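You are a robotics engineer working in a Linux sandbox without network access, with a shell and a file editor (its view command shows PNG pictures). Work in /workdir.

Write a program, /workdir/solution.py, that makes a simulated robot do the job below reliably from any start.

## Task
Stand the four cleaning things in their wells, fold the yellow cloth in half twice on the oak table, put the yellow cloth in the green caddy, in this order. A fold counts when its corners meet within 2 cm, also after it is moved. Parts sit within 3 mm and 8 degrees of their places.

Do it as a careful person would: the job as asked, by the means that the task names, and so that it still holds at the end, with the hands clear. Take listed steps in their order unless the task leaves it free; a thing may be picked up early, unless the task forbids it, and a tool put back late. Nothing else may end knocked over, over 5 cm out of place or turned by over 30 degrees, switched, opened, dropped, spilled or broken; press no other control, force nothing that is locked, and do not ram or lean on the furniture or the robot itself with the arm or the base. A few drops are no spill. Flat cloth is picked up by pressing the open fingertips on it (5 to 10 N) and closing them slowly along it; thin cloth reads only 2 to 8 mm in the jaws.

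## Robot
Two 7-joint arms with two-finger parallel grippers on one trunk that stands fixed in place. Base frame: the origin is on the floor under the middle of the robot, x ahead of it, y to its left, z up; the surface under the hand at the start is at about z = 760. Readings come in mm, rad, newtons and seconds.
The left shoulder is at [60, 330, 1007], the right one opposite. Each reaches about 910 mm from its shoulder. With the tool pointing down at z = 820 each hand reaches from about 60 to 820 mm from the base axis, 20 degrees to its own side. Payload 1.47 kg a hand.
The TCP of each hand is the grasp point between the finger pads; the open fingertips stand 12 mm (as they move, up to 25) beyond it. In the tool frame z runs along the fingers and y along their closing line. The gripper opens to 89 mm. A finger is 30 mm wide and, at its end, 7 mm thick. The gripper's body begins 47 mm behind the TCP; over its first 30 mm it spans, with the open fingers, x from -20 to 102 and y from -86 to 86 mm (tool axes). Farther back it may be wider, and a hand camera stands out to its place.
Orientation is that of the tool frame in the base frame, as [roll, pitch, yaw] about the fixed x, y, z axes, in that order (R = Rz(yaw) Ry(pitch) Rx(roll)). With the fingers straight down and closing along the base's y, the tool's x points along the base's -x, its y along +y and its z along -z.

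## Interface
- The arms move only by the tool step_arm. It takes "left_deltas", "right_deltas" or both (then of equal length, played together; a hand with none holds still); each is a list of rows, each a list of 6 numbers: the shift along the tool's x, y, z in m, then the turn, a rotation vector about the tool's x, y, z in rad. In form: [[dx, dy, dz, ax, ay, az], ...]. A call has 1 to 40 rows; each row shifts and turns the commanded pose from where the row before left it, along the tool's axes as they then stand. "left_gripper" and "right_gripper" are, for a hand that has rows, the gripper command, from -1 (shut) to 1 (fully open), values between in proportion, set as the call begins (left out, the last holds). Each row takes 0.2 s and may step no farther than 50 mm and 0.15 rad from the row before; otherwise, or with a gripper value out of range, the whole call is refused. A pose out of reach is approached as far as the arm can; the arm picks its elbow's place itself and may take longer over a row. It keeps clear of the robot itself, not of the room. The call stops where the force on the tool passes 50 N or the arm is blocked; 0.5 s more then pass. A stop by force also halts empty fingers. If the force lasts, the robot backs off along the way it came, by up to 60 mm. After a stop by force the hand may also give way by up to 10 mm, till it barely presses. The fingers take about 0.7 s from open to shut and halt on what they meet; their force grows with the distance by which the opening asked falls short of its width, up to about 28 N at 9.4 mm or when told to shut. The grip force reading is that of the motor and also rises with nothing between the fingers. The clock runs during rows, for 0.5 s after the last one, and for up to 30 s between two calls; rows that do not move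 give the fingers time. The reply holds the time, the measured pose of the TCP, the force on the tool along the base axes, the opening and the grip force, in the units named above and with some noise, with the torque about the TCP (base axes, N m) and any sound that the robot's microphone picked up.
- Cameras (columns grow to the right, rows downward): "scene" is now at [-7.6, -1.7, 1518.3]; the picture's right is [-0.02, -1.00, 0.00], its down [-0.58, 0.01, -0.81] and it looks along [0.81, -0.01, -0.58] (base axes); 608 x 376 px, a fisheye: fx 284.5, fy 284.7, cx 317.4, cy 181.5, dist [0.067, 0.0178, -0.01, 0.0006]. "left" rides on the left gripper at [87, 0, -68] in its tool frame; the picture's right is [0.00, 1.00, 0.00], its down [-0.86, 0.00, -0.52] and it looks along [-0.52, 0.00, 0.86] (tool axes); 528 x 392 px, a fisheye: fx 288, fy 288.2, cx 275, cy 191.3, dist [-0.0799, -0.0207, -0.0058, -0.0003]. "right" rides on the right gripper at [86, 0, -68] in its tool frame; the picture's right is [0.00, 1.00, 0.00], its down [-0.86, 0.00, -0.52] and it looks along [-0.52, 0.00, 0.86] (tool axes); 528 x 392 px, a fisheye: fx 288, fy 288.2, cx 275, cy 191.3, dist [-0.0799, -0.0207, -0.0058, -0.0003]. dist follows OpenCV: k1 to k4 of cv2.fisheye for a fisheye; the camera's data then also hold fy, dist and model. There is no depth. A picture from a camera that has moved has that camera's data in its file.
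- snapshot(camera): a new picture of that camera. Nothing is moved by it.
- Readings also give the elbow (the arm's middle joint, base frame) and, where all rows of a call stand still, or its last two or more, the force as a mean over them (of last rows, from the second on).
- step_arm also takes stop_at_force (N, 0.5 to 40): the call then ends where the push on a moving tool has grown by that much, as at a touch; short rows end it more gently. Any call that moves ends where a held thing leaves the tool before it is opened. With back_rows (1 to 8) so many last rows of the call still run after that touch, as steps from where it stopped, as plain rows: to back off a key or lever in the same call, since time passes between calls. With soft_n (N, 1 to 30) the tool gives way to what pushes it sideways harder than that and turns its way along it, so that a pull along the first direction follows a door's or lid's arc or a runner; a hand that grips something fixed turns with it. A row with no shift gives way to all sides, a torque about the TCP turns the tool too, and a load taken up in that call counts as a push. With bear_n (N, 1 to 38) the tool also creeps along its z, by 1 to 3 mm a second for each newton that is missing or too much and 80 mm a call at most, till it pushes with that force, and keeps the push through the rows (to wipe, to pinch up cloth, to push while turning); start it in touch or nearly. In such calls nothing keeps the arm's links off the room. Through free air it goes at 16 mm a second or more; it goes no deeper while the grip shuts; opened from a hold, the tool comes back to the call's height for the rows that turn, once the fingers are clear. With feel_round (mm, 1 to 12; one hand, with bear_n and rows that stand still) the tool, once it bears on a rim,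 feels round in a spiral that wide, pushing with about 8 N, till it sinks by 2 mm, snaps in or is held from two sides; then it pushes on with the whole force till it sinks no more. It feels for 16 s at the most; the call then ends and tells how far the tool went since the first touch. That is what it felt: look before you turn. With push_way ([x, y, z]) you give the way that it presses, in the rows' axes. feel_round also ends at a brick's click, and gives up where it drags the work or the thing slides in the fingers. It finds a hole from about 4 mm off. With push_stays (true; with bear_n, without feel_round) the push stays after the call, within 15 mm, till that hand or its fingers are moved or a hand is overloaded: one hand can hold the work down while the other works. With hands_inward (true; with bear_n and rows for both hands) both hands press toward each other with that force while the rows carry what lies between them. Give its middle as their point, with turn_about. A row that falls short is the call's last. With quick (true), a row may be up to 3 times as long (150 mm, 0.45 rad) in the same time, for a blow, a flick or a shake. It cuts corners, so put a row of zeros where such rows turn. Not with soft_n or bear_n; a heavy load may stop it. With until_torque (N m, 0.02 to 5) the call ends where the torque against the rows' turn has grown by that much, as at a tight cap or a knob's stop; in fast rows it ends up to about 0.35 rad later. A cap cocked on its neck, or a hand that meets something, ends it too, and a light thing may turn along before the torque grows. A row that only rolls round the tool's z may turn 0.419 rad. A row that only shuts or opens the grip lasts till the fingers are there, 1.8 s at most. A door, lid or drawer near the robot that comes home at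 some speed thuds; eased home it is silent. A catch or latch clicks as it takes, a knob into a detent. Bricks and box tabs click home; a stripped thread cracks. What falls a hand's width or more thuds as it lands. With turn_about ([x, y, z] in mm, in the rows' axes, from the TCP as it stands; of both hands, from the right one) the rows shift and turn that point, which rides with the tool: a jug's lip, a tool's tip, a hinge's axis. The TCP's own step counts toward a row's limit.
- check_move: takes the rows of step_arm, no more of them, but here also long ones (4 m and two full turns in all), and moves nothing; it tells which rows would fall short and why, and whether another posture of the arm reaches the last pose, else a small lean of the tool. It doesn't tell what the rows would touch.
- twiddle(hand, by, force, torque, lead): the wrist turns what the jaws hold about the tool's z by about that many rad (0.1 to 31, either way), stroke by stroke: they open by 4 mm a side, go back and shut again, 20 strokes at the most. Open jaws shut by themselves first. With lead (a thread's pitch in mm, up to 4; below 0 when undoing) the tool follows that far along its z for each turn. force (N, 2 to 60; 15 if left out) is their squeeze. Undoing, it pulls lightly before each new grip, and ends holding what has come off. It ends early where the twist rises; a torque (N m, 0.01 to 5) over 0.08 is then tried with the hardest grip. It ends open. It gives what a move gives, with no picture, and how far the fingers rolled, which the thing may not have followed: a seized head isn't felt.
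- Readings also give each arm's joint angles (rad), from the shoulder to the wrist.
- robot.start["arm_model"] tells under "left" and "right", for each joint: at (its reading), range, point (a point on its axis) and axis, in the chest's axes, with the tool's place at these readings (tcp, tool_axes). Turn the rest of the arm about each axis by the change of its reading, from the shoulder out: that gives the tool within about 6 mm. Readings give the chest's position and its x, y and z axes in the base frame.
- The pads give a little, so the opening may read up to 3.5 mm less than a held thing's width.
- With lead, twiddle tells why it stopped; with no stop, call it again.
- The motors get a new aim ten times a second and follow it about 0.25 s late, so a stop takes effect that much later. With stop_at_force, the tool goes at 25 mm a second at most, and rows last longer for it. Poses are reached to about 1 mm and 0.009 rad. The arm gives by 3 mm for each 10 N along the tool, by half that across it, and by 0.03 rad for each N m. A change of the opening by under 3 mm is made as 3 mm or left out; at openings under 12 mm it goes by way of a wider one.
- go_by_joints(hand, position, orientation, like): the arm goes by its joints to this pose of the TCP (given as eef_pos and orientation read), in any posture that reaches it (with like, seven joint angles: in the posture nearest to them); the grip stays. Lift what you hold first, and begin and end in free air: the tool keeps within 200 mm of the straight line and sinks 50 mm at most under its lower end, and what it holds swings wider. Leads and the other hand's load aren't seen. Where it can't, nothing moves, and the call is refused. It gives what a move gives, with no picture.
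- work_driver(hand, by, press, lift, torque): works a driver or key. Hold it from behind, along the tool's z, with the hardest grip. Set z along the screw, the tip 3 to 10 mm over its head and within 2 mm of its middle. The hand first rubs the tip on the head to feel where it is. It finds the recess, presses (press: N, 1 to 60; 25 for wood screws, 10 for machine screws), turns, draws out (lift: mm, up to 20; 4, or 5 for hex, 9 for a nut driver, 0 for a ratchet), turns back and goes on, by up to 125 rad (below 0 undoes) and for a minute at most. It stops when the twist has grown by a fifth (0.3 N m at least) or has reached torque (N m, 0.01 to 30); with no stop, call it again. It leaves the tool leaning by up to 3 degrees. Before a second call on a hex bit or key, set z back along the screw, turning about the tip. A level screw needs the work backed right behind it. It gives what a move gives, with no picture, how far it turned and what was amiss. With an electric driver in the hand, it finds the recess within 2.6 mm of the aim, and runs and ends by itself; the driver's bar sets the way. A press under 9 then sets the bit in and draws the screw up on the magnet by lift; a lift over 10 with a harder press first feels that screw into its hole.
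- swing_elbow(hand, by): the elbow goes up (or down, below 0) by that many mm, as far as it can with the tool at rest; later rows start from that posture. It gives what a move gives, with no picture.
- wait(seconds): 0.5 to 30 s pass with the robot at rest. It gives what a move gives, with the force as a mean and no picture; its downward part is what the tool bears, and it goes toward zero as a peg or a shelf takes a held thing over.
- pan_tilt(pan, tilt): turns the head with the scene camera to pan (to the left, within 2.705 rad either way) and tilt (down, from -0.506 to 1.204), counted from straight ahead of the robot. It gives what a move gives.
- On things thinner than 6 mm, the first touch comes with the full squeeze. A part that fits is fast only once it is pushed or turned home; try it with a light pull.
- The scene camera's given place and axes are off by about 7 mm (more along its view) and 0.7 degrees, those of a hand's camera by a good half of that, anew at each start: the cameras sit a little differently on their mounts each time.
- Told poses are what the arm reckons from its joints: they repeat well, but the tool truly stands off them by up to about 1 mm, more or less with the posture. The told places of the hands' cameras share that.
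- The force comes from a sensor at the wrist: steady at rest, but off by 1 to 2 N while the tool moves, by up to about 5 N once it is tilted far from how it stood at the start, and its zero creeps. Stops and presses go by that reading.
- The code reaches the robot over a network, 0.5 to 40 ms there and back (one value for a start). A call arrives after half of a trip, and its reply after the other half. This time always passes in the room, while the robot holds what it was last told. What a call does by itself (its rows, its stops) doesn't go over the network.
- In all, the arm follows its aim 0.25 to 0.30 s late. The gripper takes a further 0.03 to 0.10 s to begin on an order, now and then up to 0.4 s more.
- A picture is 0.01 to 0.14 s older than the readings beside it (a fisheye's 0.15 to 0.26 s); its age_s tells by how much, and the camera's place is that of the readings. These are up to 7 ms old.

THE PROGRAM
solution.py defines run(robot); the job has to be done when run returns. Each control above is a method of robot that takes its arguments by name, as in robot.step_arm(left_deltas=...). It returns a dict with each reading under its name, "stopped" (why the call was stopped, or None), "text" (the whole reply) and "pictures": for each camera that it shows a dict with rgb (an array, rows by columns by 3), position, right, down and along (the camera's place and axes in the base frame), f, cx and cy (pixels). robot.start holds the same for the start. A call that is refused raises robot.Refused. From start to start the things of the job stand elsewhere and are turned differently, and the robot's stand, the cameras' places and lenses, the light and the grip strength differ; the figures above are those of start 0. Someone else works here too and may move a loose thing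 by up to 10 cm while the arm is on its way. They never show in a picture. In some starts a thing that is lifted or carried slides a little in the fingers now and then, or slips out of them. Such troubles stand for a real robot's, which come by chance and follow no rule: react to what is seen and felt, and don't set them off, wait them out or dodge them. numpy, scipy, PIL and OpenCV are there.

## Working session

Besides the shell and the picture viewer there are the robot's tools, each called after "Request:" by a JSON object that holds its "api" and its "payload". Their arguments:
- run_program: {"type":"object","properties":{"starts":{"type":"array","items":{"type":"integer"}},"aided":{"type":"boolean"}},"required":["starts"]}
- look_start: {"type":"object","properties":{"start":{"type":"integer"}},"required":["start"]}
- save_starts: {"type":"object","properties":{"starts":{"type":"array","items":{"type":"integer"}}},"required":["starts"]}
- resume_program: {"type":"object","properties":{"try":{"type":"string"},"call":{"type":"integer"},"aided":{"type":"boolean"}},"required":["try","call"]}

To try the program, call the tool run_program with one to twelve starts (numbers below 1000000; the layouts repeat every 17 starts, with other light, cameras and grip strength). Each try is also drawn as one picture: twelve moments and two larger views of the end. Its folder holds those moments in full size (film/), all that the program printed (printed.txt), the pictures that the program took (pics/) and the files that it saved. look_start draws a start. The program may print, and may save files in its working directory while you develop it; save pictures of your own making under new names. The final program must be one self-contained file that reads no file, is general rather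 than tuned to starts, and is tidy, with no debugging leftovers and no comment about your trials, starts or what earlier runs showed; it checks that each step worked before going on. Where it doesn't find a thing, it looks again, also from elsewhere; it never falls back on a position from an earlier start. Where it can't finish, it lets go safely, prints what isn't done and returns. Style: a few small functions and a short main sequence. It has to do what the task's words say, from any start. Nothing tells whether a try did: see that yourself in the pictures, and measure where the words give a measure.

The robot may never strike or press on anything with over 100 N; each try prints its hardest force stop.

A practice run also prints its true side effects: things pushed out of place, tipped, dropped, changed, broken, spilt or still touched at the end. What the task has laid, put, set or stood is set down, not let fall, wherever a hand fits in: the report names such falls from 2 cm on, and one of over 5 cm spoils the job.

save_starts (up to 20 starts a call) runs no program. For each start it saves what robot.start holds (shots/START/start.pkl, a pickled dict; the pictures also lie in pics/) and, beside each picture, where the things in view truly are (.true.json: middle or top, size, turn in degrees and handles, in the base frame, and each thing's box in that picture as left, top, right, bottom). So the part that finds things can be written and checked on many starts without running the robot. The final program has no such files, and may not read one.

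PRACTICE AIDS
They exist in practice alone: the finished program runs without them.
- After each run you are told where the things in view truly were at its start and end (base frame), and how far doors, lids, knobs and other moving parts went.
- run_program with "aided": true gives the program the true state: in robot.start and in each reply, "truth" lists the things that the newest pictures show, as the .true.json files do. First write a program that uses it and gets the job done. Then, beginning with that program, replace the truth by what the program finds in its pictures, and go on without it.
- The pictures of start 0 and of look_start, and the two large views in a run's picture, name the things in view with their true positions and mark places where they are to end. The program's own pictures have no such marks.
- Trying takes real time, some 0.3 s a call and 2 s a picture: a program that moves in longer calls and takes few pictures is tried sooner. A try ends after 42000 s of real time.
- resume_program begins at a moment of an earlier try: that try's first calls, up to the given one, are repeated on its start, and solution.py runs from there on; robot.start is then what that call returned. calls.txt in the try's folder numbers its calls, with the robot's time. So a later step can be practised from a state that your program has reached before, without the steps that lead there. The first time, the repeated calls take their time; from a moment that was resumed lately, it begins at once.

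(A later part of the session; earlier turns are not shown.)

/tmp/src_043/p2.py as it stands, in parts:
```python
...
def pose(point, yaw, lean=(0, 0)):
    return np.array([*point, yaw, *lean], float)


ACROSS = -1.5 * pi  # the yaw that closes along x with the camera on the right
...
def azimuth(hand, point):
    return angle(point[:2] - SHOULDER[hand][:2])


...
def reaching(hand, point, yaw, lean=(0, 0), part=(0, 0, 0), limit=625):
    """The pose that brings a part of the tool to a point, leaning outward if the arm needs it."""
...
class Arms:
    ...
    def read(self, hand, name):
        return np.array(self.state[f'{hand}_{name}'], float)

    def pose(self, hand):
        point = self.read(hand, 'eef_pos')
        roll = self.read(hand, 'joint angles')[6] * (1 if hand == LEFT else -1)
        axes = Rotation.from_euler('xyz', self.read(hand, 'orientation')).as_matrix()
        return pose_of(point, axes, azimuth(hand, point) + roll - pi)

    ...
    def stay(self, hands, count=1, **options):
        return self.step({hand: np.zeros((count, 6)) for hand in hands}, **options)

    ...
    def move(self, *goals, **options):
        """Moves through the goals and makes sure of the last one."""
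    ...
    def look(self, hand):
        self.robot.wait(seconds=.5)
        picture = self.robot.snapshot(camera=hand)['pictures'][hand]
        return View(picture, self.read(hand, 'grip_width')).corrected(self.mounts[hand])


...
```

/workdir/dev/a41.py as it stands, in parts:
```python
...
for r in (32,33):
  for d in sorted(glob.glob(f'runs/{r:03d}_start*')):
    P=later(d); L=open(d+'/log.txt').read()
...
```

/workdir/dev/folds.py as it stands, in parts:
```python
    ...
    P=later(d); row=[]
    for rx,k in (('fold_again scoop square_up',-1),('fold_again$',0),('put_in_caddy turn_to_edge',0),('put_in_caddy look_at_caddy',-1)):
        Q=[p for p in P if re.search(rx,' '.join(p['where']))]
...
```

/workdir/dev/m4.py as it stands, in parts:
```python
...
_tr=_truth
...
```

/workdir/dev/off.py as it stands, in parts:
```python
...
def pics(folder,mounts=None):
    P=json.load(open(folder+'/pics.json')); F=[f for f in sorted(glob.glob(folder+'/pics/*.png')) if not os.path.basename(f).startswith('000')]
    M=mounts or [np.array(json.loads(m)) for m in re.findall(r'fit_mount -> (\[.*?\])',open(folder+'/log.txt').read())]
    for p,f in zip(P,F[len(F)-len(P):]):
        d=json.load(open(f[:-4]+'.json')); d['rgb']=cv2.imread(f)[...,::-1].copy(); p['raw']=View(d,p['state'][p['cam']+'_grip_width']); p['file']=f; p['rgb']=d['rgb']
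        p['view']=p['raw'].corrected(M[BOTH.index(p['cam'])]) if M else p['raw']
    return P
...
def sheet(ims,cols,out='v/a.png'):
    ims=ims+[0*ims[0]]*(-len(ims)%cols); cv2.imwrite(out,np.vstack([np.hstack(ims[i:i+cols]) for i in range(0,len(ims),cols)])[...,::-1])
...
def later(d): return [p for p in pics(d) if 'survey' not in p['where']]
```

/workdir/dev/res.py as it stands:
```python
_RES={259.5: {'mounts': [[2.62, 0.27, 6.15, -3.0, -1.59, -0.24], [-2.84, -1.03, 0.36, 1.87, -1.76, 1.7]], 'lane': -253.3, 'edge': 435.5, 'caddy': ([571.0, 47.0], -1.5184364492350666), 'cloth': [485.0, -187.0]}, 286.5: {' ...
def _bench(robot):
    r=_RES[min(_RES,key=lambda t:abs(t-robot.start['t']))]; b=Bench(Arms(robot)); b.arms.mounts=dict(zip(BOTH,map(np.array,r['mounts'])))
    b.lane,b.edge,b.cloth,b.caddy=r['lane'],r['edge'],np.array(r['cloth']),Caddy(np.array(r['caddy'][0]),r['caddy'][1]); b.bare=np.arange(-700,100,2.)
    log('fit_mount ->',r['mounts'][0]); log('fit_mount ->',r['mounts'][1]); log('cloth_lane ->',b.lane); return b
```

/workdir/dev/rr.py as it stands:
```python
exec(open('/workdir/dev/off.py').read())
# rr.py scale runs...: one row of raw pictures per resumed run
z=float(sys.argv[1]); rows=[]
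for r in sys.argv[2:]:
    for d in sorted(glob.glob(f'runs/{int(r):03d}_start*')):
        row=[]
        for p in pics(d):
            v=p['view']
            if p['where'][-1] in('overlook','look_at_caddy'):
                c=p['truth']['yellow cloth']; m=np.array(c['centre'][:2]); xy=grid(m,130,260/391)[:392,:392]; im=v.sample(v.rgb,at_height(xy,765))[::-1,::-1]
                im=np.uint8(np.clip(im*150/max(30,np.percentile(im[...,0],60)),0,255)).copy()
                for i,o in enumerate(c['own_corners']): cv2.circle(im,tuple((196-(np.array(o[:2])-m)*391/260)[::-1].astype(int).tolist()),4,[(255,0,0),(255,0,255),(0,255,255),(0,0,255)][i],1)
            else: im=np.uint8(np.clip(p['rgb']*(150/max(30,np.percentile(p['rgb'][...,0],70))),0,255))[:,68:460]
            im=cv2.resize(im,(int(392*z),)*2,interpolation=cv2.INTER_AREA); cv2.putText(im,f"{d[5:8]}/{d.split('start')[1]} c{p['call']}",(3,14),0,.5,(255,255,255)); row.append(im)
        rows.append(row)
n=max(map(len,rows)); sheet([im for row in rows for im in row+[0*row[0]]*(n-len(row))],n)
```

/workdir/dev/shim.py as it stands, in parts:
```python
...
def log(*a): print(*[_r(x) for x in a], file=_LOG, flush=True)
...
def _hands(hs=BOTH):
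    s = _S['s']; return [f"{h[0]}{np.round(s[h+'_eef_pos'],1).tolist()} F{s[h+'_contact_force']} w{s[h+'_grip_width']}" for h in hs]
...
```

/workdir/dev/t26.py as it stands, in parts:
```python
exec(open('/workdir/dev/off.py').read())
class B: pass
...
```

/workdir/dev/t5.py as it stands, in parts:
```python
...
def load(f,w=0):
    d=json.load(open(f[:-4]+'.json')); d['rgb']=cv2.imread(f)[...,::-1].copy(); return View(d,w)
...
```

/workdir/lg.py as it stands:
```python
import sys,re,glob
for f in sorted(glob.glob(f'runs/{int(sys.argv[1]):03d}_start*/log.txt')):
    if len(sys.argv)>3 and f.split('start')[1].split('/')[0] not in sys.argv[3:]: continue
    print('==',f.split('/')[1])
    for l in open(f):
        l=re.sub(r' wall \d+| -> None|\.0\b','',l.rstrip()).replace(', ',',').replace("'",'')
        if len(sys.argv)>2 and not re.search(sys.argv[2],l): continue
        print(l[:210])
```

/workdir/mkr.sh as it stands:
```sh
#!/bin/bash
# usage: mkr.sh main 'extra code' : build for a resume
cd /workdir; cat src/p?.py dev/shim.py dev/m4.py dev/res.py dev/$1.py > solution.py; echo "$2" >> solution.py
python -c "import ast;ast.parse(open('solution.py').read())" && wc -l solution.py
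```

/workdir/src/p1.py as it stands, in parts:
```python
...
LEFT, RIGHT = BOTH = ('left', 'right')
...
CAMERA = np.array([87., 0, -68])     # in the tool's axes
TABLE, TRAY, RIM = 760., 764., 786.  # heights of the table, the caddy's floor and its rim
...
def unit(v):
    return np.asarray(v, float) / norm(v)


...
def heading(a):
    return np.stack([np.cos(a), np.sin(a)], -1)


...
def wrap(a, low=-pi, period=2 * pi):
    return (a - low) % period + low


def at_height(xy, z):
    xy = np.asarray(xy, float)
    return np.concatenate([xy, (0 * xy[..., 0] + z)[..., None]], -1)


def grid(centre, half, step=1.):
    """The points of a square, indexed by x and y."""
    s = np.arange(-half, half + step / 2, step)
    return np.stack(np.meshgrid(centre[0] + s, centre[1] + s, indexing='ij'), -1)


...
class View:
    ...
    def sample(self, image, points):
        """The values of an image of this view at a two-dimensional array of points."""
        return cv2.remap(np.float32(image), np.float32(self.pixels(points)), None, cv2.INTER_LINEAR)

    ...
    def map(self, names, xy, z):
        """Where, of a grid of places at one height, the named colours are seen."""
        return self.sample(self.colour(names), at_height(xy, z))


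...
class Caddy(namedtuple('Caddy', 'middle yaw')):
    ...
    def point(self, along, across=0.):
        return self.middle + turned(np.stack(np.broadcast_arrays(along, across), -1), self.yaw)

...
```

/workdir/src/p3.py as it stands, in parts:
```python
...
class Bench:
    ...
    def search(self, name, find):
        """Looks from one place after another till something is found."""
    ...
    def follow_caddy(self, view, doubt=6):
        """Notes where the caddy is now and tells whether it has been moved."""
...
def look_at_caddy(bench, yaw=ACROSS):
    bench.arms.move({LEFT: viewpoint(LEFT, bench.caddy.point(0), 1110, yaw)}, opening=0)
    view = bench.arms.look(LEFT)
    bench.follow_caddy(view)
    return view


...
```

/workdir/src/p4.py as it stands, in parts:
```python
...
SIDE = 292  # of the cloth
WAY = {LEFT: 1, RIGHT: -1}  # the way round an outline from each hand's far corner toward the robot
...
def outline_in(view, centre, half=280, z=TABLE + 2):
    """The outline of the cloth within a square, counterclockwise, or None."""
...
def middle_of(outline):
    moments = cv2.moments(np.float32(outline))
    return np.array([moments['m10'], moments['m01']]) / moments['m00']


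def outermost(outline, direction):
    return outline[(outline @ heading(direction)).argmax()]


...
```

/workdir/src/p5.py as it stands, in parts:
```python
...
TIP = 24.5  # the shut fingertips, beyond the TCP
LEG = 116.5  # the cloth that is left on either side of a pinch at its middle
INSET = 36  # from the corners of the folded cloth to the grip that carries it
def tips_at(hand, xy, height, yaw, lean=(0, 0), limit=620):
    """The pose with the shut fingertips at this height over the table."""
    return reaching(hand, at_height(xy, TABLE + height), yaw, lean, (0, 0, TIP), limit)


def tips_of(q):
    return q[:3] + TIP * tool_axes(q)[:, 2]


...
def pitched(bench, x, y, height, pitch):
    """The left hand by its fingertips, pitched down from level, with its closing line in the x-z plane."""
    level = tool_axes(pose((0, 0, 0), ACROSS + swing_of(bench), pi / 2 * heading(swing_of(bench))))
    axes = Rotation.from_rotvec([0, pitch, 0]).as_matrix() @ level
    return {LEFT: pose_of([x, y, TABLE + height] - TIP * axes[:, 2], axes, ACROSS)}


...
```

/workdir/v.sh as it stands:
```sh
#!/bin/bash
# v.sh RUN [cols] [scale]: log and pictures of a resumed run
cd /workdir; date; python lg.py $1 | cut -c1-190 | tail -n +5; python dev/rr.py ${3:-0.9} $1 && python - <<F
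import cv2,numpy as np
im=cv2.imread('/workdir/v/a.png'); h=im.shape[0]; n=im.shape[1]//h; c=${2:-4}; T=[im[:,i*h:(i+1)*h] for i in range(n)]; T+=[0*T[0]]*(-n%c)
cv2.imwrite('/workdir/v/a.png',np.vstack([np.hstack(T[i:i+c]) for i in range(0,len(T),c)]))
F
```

View /workdir/v/a.png

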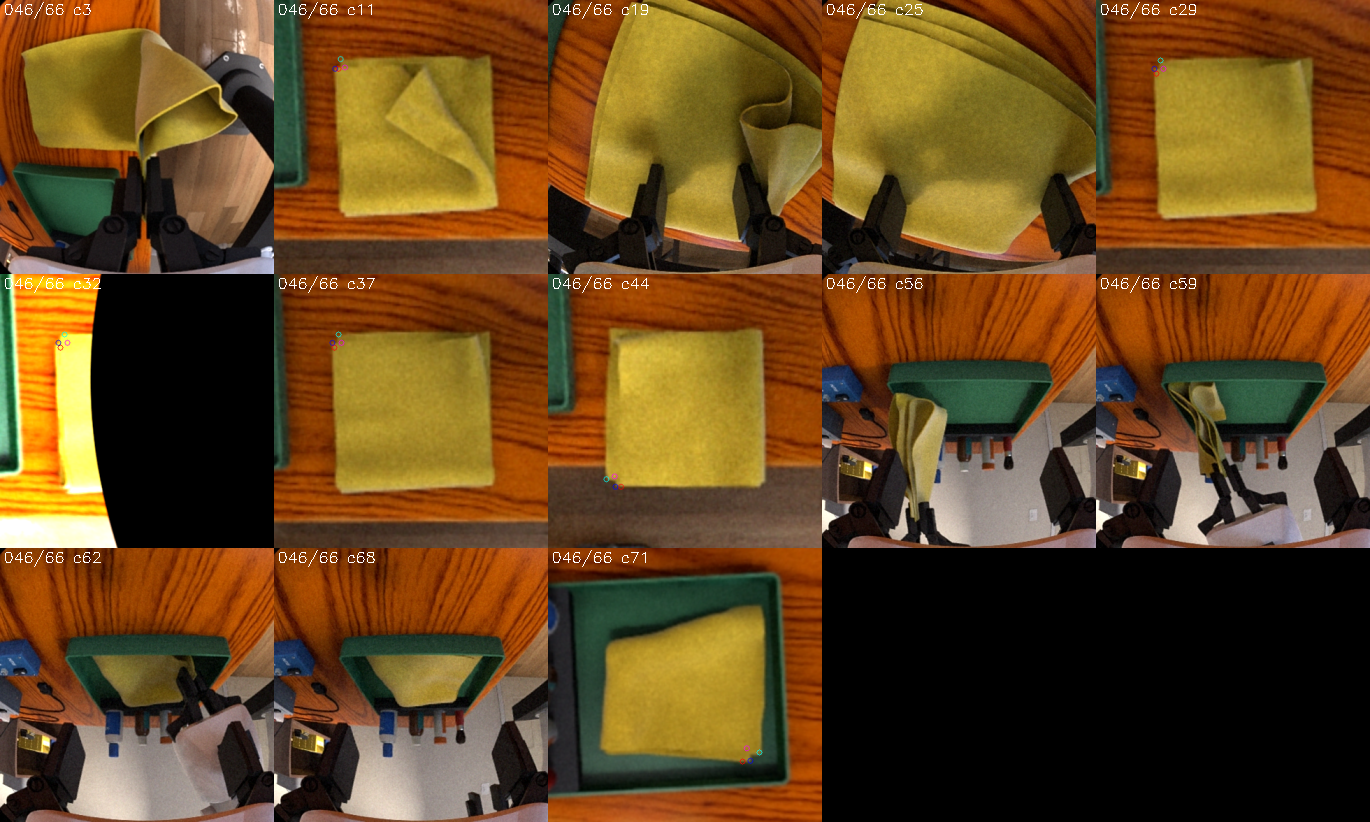

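```bash
cd /workdir && cat > dev/r4.py <<'E'
def watch_tray(b):
    yaw=wrap(b.caddy.yaw+pi,-2*pi)
    b.arms.move({RIGHT:reaching(RIGHT,at_height(b.caddy.point(29+270),900),yaw,.6*heading(yaw),CAMERA)},opening=88)
def lay_in_tray(b):
    arms=b.arms
    def laying(on,height,lean=0,side=0,roll=0):
        tray=b.caddy.point(29); yaw=wrap(b.caddy.yaw,azimuth(LEFT,tray)-pi-.4,pi); way=heading(yaw-pi/2)
        return {LEFT: tips_at(LEFT, tray + on * way + (SIDE / 4 - INSET - side) * heading(yaw), TRAY - TABLE + height, yaw, -lean * way-roll*heading(yaw), 640)}
    arms.move({LEFT: tips_at(LEFT, arms.pose(LEFT)[:2] + [0, 40], 270, ACROSS)}, stride=30)
    c=b.caddy; log('moved',b.follow_caddy(arms.look(LEFT)),b.caddy.middle-c.middle); b.caddy=c
    arms.move(laying(LAY[0][0][0], 250), stride=30)
    watch_tray(b)
    for part in LAY:
        arms.move(*(laying(*p) for p in part),stride=18); log('   lay',*_hands([LEFT])); arms.look(RIGHT)
    arms.stay([LEFT], opening=22)
    arms.move(*(laying(*p) for p in OUT),stride=15)
    arms.look(RIGHT)
LAY=[[(-85,165,.1,15)],[(-80,145,.15,15),(-35,115,.4,10)],[(10,72,.5,3)],[(38,36,.45),(52,10,.35)]]; OUT=[(64,26,.35),(74,55,.35),(74,170,.2)]
def _body(robot):
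    bench=_bench(robot); x,y,_=tips_of(bench.arms.pose(LEFT))
    bench.arms.move(*(pitched(bench, x + on, y, height, pitch) for on, height, pitch in ((5, 60, .7), (35, 130, 1.2), (55, 200, 1.4))), stride=25)
    lay_in_tray(bench); look_at_caddy(bench); log('RESULT',*_tr('overlook',[]),*_tr('caddy',[]))
E
./mkr.sh r4 ''
```

```text
1208 solution.py
```

Request:
{"api": "resume_program", "payload": {"try": "046_start66", "call": 215, "aided": true}}

```text
start 66: the program ran to its end; ended at 354 s after 18 calls; force stops 0; side effects: cc cloth is still touched; picture: runs/048_start66/film.png
truly, at the start (base frame, mm): green caddy middle [571.0, 46.0, 773.0], turned -87.0 degrees; screen spray middle [623.0, 341.0, 818.0], turned 77.0 degrees; alcohol bottle middle [566.0, 255.0, 805.0], turned 153.0 degrees; swab tube middle [761.0, 267.0, 804.0], turned -140.0 degrees; lens brush middle [802.0, 322.0, 805.0], turned -115.0 degrees; yellow cloth middle [579.0, -235.0, 776.0], its own corners [[555.0, -160.0, 761.0], [535.0, -248.0, 761.0], [624.0, -362.0, 761.0], [650.0, -136.0, 761.0]], 29% lying open; green caddy top [573.0, 17.0, 764.0], turned -87.0 degrees; fan tester switch middle [755.0, -42.0, 788.0], turned to -9.0 degrees (shut -9.0, open 9.0); fan tester middle [790.0, -50.0, 776.0], turned -90.0 degrees; fan tester battery middle [832.0, -50.0, 771.0], turned -90.0 degrees
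truly, at the end (base frame, mm): green caddy middle [571.0, 47.0, 773.0], turned -87.0 degrees; screen spray middle [633.0, 144.0, 822.0], turned 75.0 degrees; alcohol bottle middle [576.0, 141.0, 809.0], turned -130.0 degrees; swab tube middle [529.0, 139.0, 808.0], turned -132.0 degrees; lens brush middle [487.0, 137.0, 809.0], turned -166.0 degrees; yellow cloth middle [584.0, -67.0, 790.0], its own corners [[527.0, -121.0, 804.0], [533.0, -122.0, 800.0], [534.0, -136.0, 801.0], [529.0, -126.0, 806.0]], 18% lying open; green caddy top [572.0, 18.0, 764.0], turned -87.0 degrees; fan tester switch middle [755.0, -42.0, 788.0], turned to -9.0 degrees (shut -9.0, open 9.0); fan tester middle [790.0, -50.0, 776.0], turned -90.0 degrees; mains connector middle [765.0, 74.0, 767.0], turned 0.0 degrees; fan tester battery middle [832.0, -50.0, 771.0], turned -90.0 degrees; cross screwdriver middle [953.0, -260.0, 773.0], turned -29.0 degrees; base cover middle [891.0, -368.0, 800.0], turned -94.0 degrees; power brick middle [891.0, -374.0, 780.0], turned -94.0 degrees; current dial middle [877.0, 23.0, 825.0], turned to -0.0 degrees (shut 0.0, open 240.0); quiet fan middle [969.0, -174.0, 765.0], turned 93.0 degrees
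truly, parts that move: fan tester switch turns from -9 (shut) to 9 (open) degrees: -9 at the start, -9 to -9 on the way, -9 at the end; current dial turns from 0 (shut) to 240 (open) degrees: -0 at the start, -0 to -0 on the way, -0 at the end; load switch turns from -9 (shut) to 9 (open) degrees: -9 at the start, -9 to -9 on the way, -9 at the end; quiet fan rotor turns from 0 (shut) to 360 (open) degrees: 0 at the start, 0 to 0 on the way, 0 at the end
```

```bash
cd /workdir && ./v.sh 048 4 0.85
```

```text
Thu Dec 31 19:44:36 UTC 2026
moved True [8.5,64.3]
   lay l[657.9,-59,954.1] F[-0.5,0,0] w4.3
   lay l[602.6,-73.1,901.4] F[-0.3,0.6,-0.2] w4.3
   lay l[558,-87.9,858.1] F[-0.6,0.7,0.3] w4.3
   SHORT {left: [519.7,-96.6,797,-1.4,0.3,0.1]} {left: [524.1,-101.1,810,-1.4,0.4,0.1]} [[0.73,0.62,0.1,1.72,-0.59,0.67,2.97]] t: 353.9
left_eef_pos: [524.1,-101.1,810]
left_orientation: [2.773,0.003,1.721]
left_contact_force: [4.5,-2.4,31.2]
left_torque: [0.49,-0.53,-0.18]
left_grip_width: 5.6
left_gripper_force: 2
   CHECK every row is in reach
EXC [File "solution.py",line 1199,in lay_in_tray,File "solution.py",line 1141,in _move,File "solution.py",line 396,in move,<run_path>.Failed: a place is out of reach]
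END t 353.9
```

View /workdir/v/a.png

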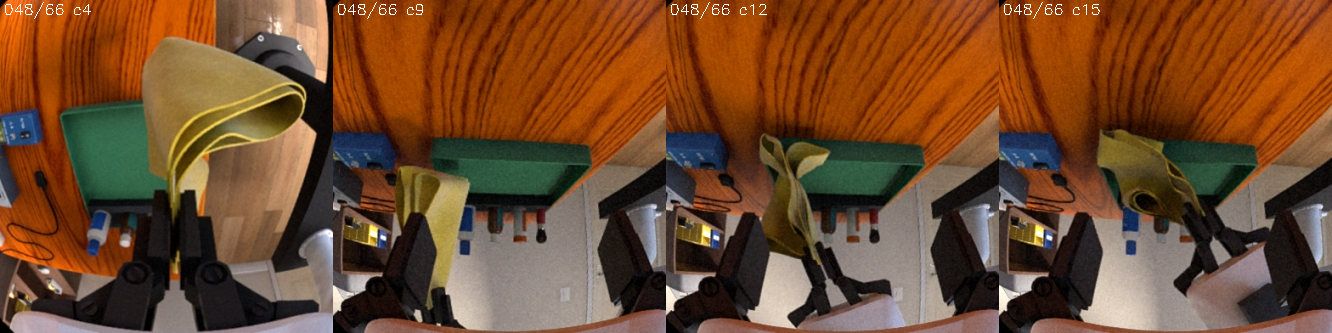

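```bash
cd /workdir && ./mkr.sh r4 '_RES={328.2:_RES[259.5]}'
```

```text
1208 solution.py
```

Request:
{"api": "resume_program", "payload": {"try": "046_start66", "call": 215, "aided": true}}

```text
start 66: the program ran to its end; ended at 367 s after 25 calls; force stops 0; side effects: none; picture: runs/049_start66/film.png
truly, at the start (base frame, mm): green caddy middle [571.0, 46.0, 773.0], turned -87.0 degrees; screen spray middle [623.0, 341.0, 818.0], turned 77.0 degrees; alcohol bottle middle [566.0, 255.0, 805.0], turned 153.0 degrees; swab tube middle [761.0, 267.0, 804.0], turned -140.0 degrees; lens brush middle [802.0, 322.0, 805.0], turned -115.0 degrees; yellow cloth middle [579.0, -235.0, 776.0], its own corners [[555.0, -160.0, 761.0], [535.0, -248.0, 761.0], [624.0, -362.0, 761.0], [650.0, -136.0, 761.0]], 29% lying open; green caddy top [573.0, 17.0, 764.0], turned -87.0 degrees; fan tester switch middle [755.0, -42.0, 788.0], turned to -9.0 degrees (shut -9.0, open 9.0); fan tester middle [790.0, -50.0, 776.0], turned -90.0 degrees; fan tester battery middle [832.0, -50.0, 771.0], turned -90.0 degrees
truly, at the end (base frame, mm): green caddy middle [571.0, 47.0, 773.0], turned -87.0 degrees; screen spray middle [633.0, 144.0, 822.0], turned 75.0 degrees; alcohol bottle middle [576.0, 141.0, 809.0], turned -130.0 degrees; swab tube middle [529.0, 139.0, 808.0], turned -132.0 degrees; lens brush middle [487.0, 137.0, 809.0], turned -166.0 degrees; yellow cloth middle [575.0, 5.0, 774.0], its own corners [[495.0, -45.0, 765.0], [504.0, -43.0, 775.0], [502.0, -58.0, 775.0], [495.0, -50.0, 768.0]], 22% lying open; oak table top [970.0, -420.0, 760.0], turned -90.0 degrees; green caddy top [572.0, 18.0, 764.0], turned -87.0 degrees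; fan tester switch middle [755.0, -42.0, 788.0], turned to -9.0 degrees (shut -9.0, open 9.0); fan tester middle [790.0, -50.0, 776.0], turned -90.0 degrees; fan tester battery middle [832.0, -50.0, 771.0], turned -90.0 degrees; mains connector middle [765.0, 74.0, 767.0], turned 0.0 degrees; current dial middle [877.0, 23.0, 825.0], turned to -0.0 degrees (shut 0.0, open 240.0); load switch middle [879.0, 81.0, 818.0], turned to -9.0 degrees (shut -9.0, open 9.0); cross screwdriver middle [953.0, -260.0, 773.0], turned -29.0 degrees; base cover middle [891.0, -368.0, 800.0], turned -94.0 degrees
truly, parts that move: fan tester switch turns from -9 (shut) to 9 (open) degrees: -9 at the start, -9 to -9 on the way, -9 at the end; current dial turns from 0 (shut) to 240 (open) degrees: -0 at the start, -0 to -0 on the way, -0 at the end; load switch turns from -9 (shut) to 9 (open) degrees: -9 at the start, -9 to -9 on the way, -9 at the end
```

```bash
cd /workdir && ./v.sh 049 4 0.85
```

```text
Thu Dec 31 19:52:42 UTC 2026
moved False [-1.09,0.32]
   lay l[656.8,-0,954.3] F[-1.1,0.2,0.1] w4.3
   lay l[599,-7.2,901.4] F[-0.2,0.1,0.3] w4.3
   lay l[553,-16.8,857.9] F[-0.4,0.6,0.2] w4.3
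   lay l[514.4,-22.7,799.2] F[-0.5,0.7,3.6] w4.3
RESULT T [[495,-45,765],[504,-43,775],[502,-58,775],[495,-50,768]] gaps [6,15,14,13] max 18 0.22 T [571,47] 4.76
END t 367.1
```

View /workdir/v/a.png

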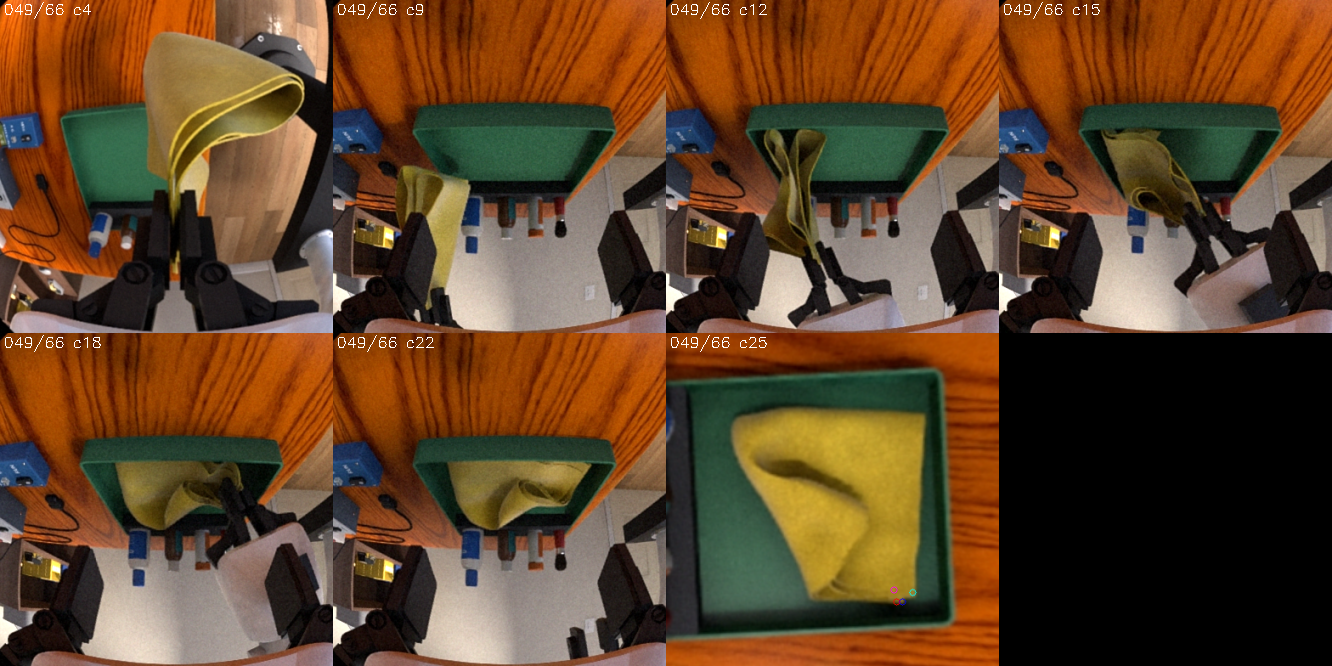

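```bash
cd /workdir; cat dev/off.py; cat > dev/a42.py <<'E'
exec(open('/workdir/dev/off.py').read())
ims=[]
def crease(view,outline):
    xy=grid(middle_of(outline),80); 
    shade=np.log(cv2.GaussianBlur(view.sample(view.rgb.sum(2),at_height(xy,TABLE+8)),(0,0),1.5))
    edge=np.hypot(*np.gradient(shade))
    inner=cv2.erode(np.uint8(view.map('yellow',xy,TABLE+2)>.5),np.ones((41,41)),borderValue=0)
    return edge*inner
for r in (32,33,34,43,46):
  for d in sorted(glob.glob(f'runs/{r:03d}_start*')):
    try: P=later(d)
    except Exception as e: continue
    Q=[p for p in P if re.search('put_in_caddy turn_to_edge',' '.join(p['where']))] if r!=46 else [p for p in P if p['where'][-1]=='overlook'][:2]
    for p in Q[:1+(r==46)]:
        v=p['view']; m=np.array(p['truth']['yellow cloth']['centre'][:2]); o=outline_in(v,m)
        if o is None: continue
        e=crease(v,o); s=np.sort(e.ravel())[::-1]
        im=v.sample(v.rgb,at_height(grid(middle_of(o),80),768)); im=np.uint8(np.clip(im*150/max(30,np.percentile(im[...,0],60)),0,255))[::-1,::-1].copy()
        cv2.putText(im,f"{r}/{d.split('start')[1]} {s[100]*1000:.0f} {s[300]*1000:.0f}",(3,14),0,.45,(255,255,255)); ims.append(im)
sheet(ims,8)
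E
python dev/a42.py
```

```text
import sys,glob,json,re,os; sys.path.insert(0,'/workdir')
exec(''.join(open(f).read() for f in sorted(glob.glob('/workdir/src/p?.py'))))
R=lambda x:None if x is None else np.round(x,1).tolist()
def pics(folder,mounts=None):
    P=json.load(open(folder+'/pics.json')); F=[f for f in sorted(glob.glob(folder+'/pics/*.png')) if not os.path.basename(f).startswith('000')]
    M=mounts or [np.array(json.loads(m)) for m in re.findall(r'fit_mount -> (\[.*?\])',open(folder+'/log.txt').read())]
    for p,f in zip(P,F[len(F)-len(P):]):
        d=json.load(open(f[:-4]+'.json')); d['rgb']=cv2.imread(f)[...,::-1].copy(); p['raw']=View(d,p['state'][p['cam']+'_grip_width']); p['file']=f; p['rgb']=d['rgb']
        p['view']=p['raw'].corrected(M[BOTH.index(p['cam'])]) if M else p['raw']
    return P
def crop(p,centre,r=110,z=2,pts=(),gain=1.6,text=''):
    im=cv2.resize(np.uint8(np.clip(p['rgb']*gain,0,255)),None,fx=z,fy=z,interpolation=cv2.INTER_CUBIC)
    for Q in pts:
        for q in p['view'].pixels(Q): cv2.circle(im,tuple((q*z+(z-1)/2+.5).astype(int)),0,(0,255,255),-1)
    u=np.clip(p['view'].pixels(np.array(centre,float)),0,[527,391]); u=(u*z).astype(int); im=cv2.copyMakeBorder(im,r*z,r*z,r*z,r*z,0)[u[1]:u[1]+2*r*z,u[0]:u[0]+2*r*z].copy()
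    cv2.putText(im,text,(3,14),0,.5,(255,255,0)); return im
def sheet(ims,cols,out='v/a.png'):
    ims=ims+[0*ims[0]]*(-len(ims)%cols); cv2.imwrite(out,np.vstack([np.hstack(ims[i:i+cols]) for i in range(0,len(ims),cols)])[...,::-1])
def nearest_item(p):
    q=np.array(p['state']['left_eef_pos']); return min(ITEMS,key=lambda i:norm(np.array(p['truth'][i.name]['centre'])[:2]-q[:2]))
def later(d): return [p for p in pics(d) if 'survey' not in p['where']]
```

View /workdir/v/a.png

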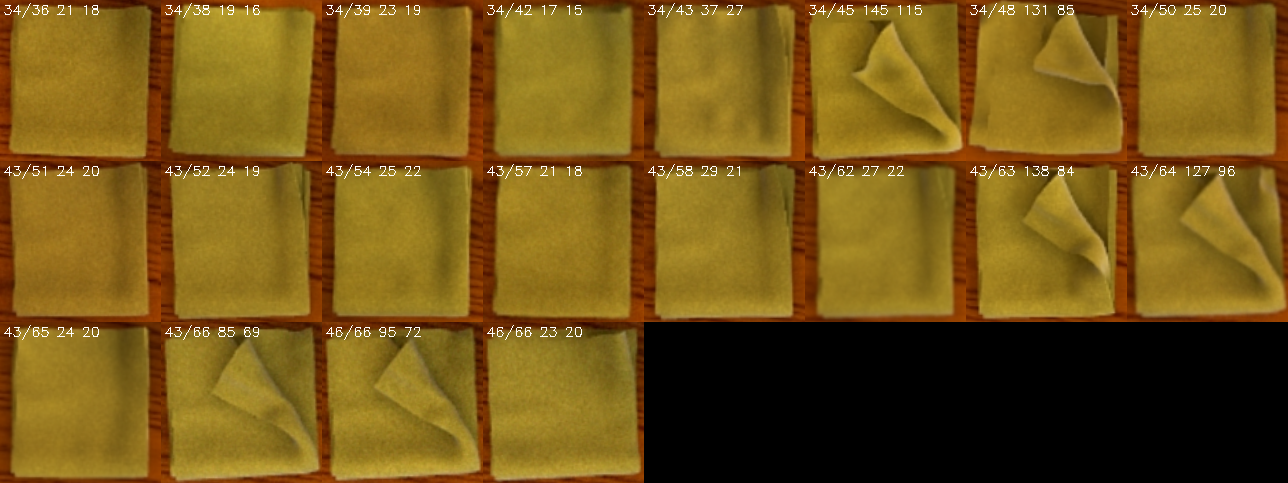

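```bash
cd /workdir && cat > dev/offs.py <<'E'
import sys,glob,re,json,numpy as np
# offs.py runs: signed corner offsets. frame of fold 2: (along strip=x, across=y); layers from the bottom: 1,2,3,0
def rot(v,a): return v@np.array([[np.cos(a),np.sin(a)],[-np.sin(a),np.cos(a)]])
f=lambda v:'%4.0f%4.0f'%tuple(v)
print('start legs(L,R)    w       | f1: 3-0    2-1  | fold2 rel 1: 2 / 3 / 0   | stack edge rel 1 (same frame) w | final rel 1  max')
for r in sys.argv[1:]:
  for d in sorted(glob.glob(f'runs/{int(r):03d}_start*')):
    L=open(d+'/log.txt').read(); 
    def T(rx,k=-1):
        m=re.findall(rx+r'.*? T (\[\[.*?\]\])',L); return np.array(json.loads(m[k]),float) if m else None
    legs=re.findall(r'legs (\[.*?\])',L); w=re.findall(r'pinch -> .*? w (\S+) (\S+) c.*\n   legs',L)
    P=json.load(open(d+'/pics.json'))
    def at(rx,k):
        Q=[p for p in P if re.search(rx,' '.join(p['where']))]; return np.array(Q[k]['truth']['yellow cloth']['own_corners'],float) if Q else None
    s=f"{d.split('start')[1]:>3} {len(legs)}x{legs[-1] if legs else '':14} {' '.join(w[-1]) if w else '':8}|"
    o=at('fold_again turn_to_edge',0)
    if o is not None: s+=f"{f((o[3]-o[0])[:2])} {f((o[2]-o[1])[:2])}|"
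    for o,a in ((at('put_in_caddy turn_to_edge',0),0),(at('put_in_caddy scoop square_up',-1),-np.pi/2)):
        if o is not None: s+=' '.join(f(rot((o[i]-o[1])[:2],a)) for i in (2,3,0))+'|'
    s+=' '.join(re.findall(r'shut (\S+)',L.split('fold_again ->')[-1])) if 'fold_again ->' in L else ''
    if 'put_in_caddy ->' in L:
        o=T('FINAL'); c=np.array(P[-1]['truth']['yellow cloth']['centre']); a=np.arctan2(*(o.mean(0)-c)[1::-1]); yaw=np.radians(P[-1]['truth']['green caddy']['yaw'])
        a=yaw+np.round((a-np.pi/4-yaw)/(np.pi/2))*np.pi/2
        s+='|'+' '.join(f(rot((o[i]-o[1])[:2],-a)) for i in (2,3,0))+' max %.0f'%np.linalg.norm(o[:,None]-o,axis=2).max()
    print(s)
E
python dev/offs.py 34 43
```

```text
start legs(L,R)    w       | f1: 3-0    2-1  | fold2 rel 1: 2 / 3 / 0   | stack edge rel 1 (same frame) w | final rel 1  max
 36 1x[118.9, 116.7] 3.9 4.4 |   3  -5    6  -5|   5   6   10   2   10   1|   6   5   11   4   10   2|4.4|   2   7    8  -2    7  -4 max 13
 38 1x[117.2, 115.9] 4.0 3.2 |   2  -2    3  -7|   6   5   11  -2    9  -4|   6   5   10   0    7  -1|4.4|   5   6    9  -7    6 -10 max 17
 39 1x[116.7, 115.1] 3.6 3.9 |   2  -7    1  -8|   8   0    3   3    4   2|   7   1    4   5    3   5|4.4|   4   0   -2   0   -4   1 max 11
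 41 0x                       |
 42 1x[115.3, 114.9] 4.0 4.0 |   3  -2    5  -6|   5   5    5   3    3   1|   5   6    5   4    2   2|4.3|   5   3    5  -5   -0  -5 max 13
 43 2x[119.0, 116.5] 4.0 4.0 |  -2  -6    5  -9|   8   6    1   7   -1   9|   8   6    1   7   -1   9|4.4|   7   5    0  -1   -3  -0 max 12
 45 2x[118.5, 114.3] 4.0 3.2 |   5  -1    5  -5|   5   5   -6   8   -7   1|   6   6   -6   9   -7   2|4.3|   5   2   -9   3   -4 -10 max 17
 46 5x[152.9, 125.7] 3.7 2.4 |
 48 1x[112.8, 115.3] 2.9 4.1 |  15 -13    6 -11|  10   7   11  10   17 -10|   9   8   14   9   15  -4|3.2 4.1 2.3
 50 1x[117.2, 116.0] 4.0 4.0 |   4  -5    4  -7|   6   5    5   5    4   4|   6   5    5   5    4   4|4.3|   3   5    4   0    1  -2 max 11
 51 1x[117.9, 116.0] 4.3 4.3 |   3  -8    4  -8|   8   4    3  10    6   6|   7   4    2  11    5   7|4.3|   7   1    2   2    7  -3 max 9
 52 1x[116.6, 115.7] 4.1 4.4 |   3  -4    5  -7|   7   6    3  13    2  11|   7   5    3  12    2  11|4.4|  10   0    8   4    7   3 max 10
 54 1x[116.9, 115.8] 3.9 3.1 |   1  -2    0  -4|   3   2    2   6    0   5|   4   2    2   7   -1   7|4.4|   3  -1    2   0   -1  -2 max 6
 57 1x[117.3, 116.3] 4.1 4.1 |  -3  -9    5  -7|   6   6   10   4   11   3|   6   6    9   5   10   4|4.3|   5   3    8  -1    8  -4 max 11
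 58 1x[115.8, 117.2] 4.0 3.2 |   3  -4    5  -8|   5   7    1  10   -1   9|   5   7    1  11   -1  10|4.4|   5   3   -0   6   -4   3 max 10
 60 1x[121.2, 117.2] 5.6 3.3 |  11  -8    1  -5|
 61 0x                       |
 62 1x[116.7, 113.8] 4.0 3.2 |   2  -4    5  -7|   5   7    0  11   -1   8|   5   6   -1  10   -2   9|4.4|   9   3    4   4    1   3 max 11
 63 1x[116.3, 114.6] 3.5 3.8 |   1  -5    7  -8|   7   7    3  12    3   9|   7   6    3  12    3  10|4.5|   2   9   -2   7   -2   0 max 11
 64 1x[118.9, 111.8] 4.4 3.6 |   3  -6   11  -2|   2  11   -3  19   -3  15|   3  11   -3  16   -3  10|3.6 4.0 3.6
 65 1x[116.6, 114.7] 4.5 3.2 |  -1  -6    2  -7|   5   4    9   3    7   2|   5   3    9   5    7   6|4.5|  -2   5   -0   5   -5   4 max 11
 66 1x[118.5, 113.0] 4.0 3.3 |   3  -4    3  -9|   8   4   -1  10   -1   6|   8   3   -0  10   -1   6|4.3|   6   4   -5   5   -4  -2 max 13
```

```bash
cd /workdir && cat > dev/a43.py <<'E'
exec(open('/workdir/dev/off.py').read())
for r in (34,43):
  for d in sorted(glob.glob(f'runs/{r:03d}_start*')):
    out=[]
    for p in later(d):
        if p['where'][-1]!='leg': continue
        h=p['cam']; A=Rotation.from_euler('xyz',p['state'][h+'_orientation']).as_matrix(); tips=(np.array(p['state'][h+'_eef_pos'])+TIP*A[:,2])[:2]
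        on=unit(A[:2,1]); on*=np.sign(on[0]); near=outline_in(p['view'],tips-LEG*on,70)
        o=np.array(p['truth']['yellow cloth']['own_corners'])[:,:2]
        out.append('%s %.1f/%.1f w%.1f'%(h[0],0 if near is None else (tips-outermost(near,WAY[h]*.75*pi))@on,(tips-o[int(h==RIGHT)])@on,p['state'][h+'_grip_width']))
    print(d.split('start')[1],' | '.join(out))
E
python dev/a43.py
```

```text
36 l 117.7/118.6 w3.9 | r 116.6/115.4 w4.4
38 l 118.1/117.6 w4.0 | r 115.5/116.0 w3.2
39 l 117.2/116.9 w3.6 | r 113.5/115.0 w3.9
41 
42 l 115.5/115.3 w4.0 | r 114.5/115.1 w4.0
43 l 119.1/118.9 w4.0 | r 116.4/116.7 w4.0
45 l 101.5/102.0 w3.6 | l 118.5/118.6 w4.0 | r 115.5/114.4 w3.2
46 l 103.8/103.1 w3.7 | l 123.1/122.2 w2.7 | l 143.6/141.4 w4.1 | l 151.8/151.1 w2.0 | l 154.3/152.9 w3.7
48 l 113.4/112.8 w2.9 | r 115.5/115.4 w4.1
50 l 115.4/117.1 w4.0 | r 116.5/116.2 w4.0
51 l 117.5/118.2 w4.3 | r 114.5/116.1 w4.3
52 l 116.3/116.7 w4.1 | r 115.5/115.8 w4.4
54 l 115.4/117.4 w3.9 | r 116.6/115.9 w3.1
57 l 118.4/117.3 w4.1 | r 114.5/116.3 w4.1
58 l 117.4/115.9 w4.0 | r 117.5/117.2 w3.2
60 l 123.3/121.3 w5.6 | r 117.3/117.1 w3.3
61 
62 l 117.4/116.8 w4.0 | r 114.5/113.8 w3.2
63 l 117.7/116.3 w3.5 | r 117.5/114.6 w3.8
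64 l 117.4/118.0 w4.4 | r 111.5/112.1 w3.6
65 l 119.4/116.7 w4.5 | r 115.5/114.6 w3.2
66 l 114.3/118.3 w4.0 | r 112.5/113.3 w3.3
```

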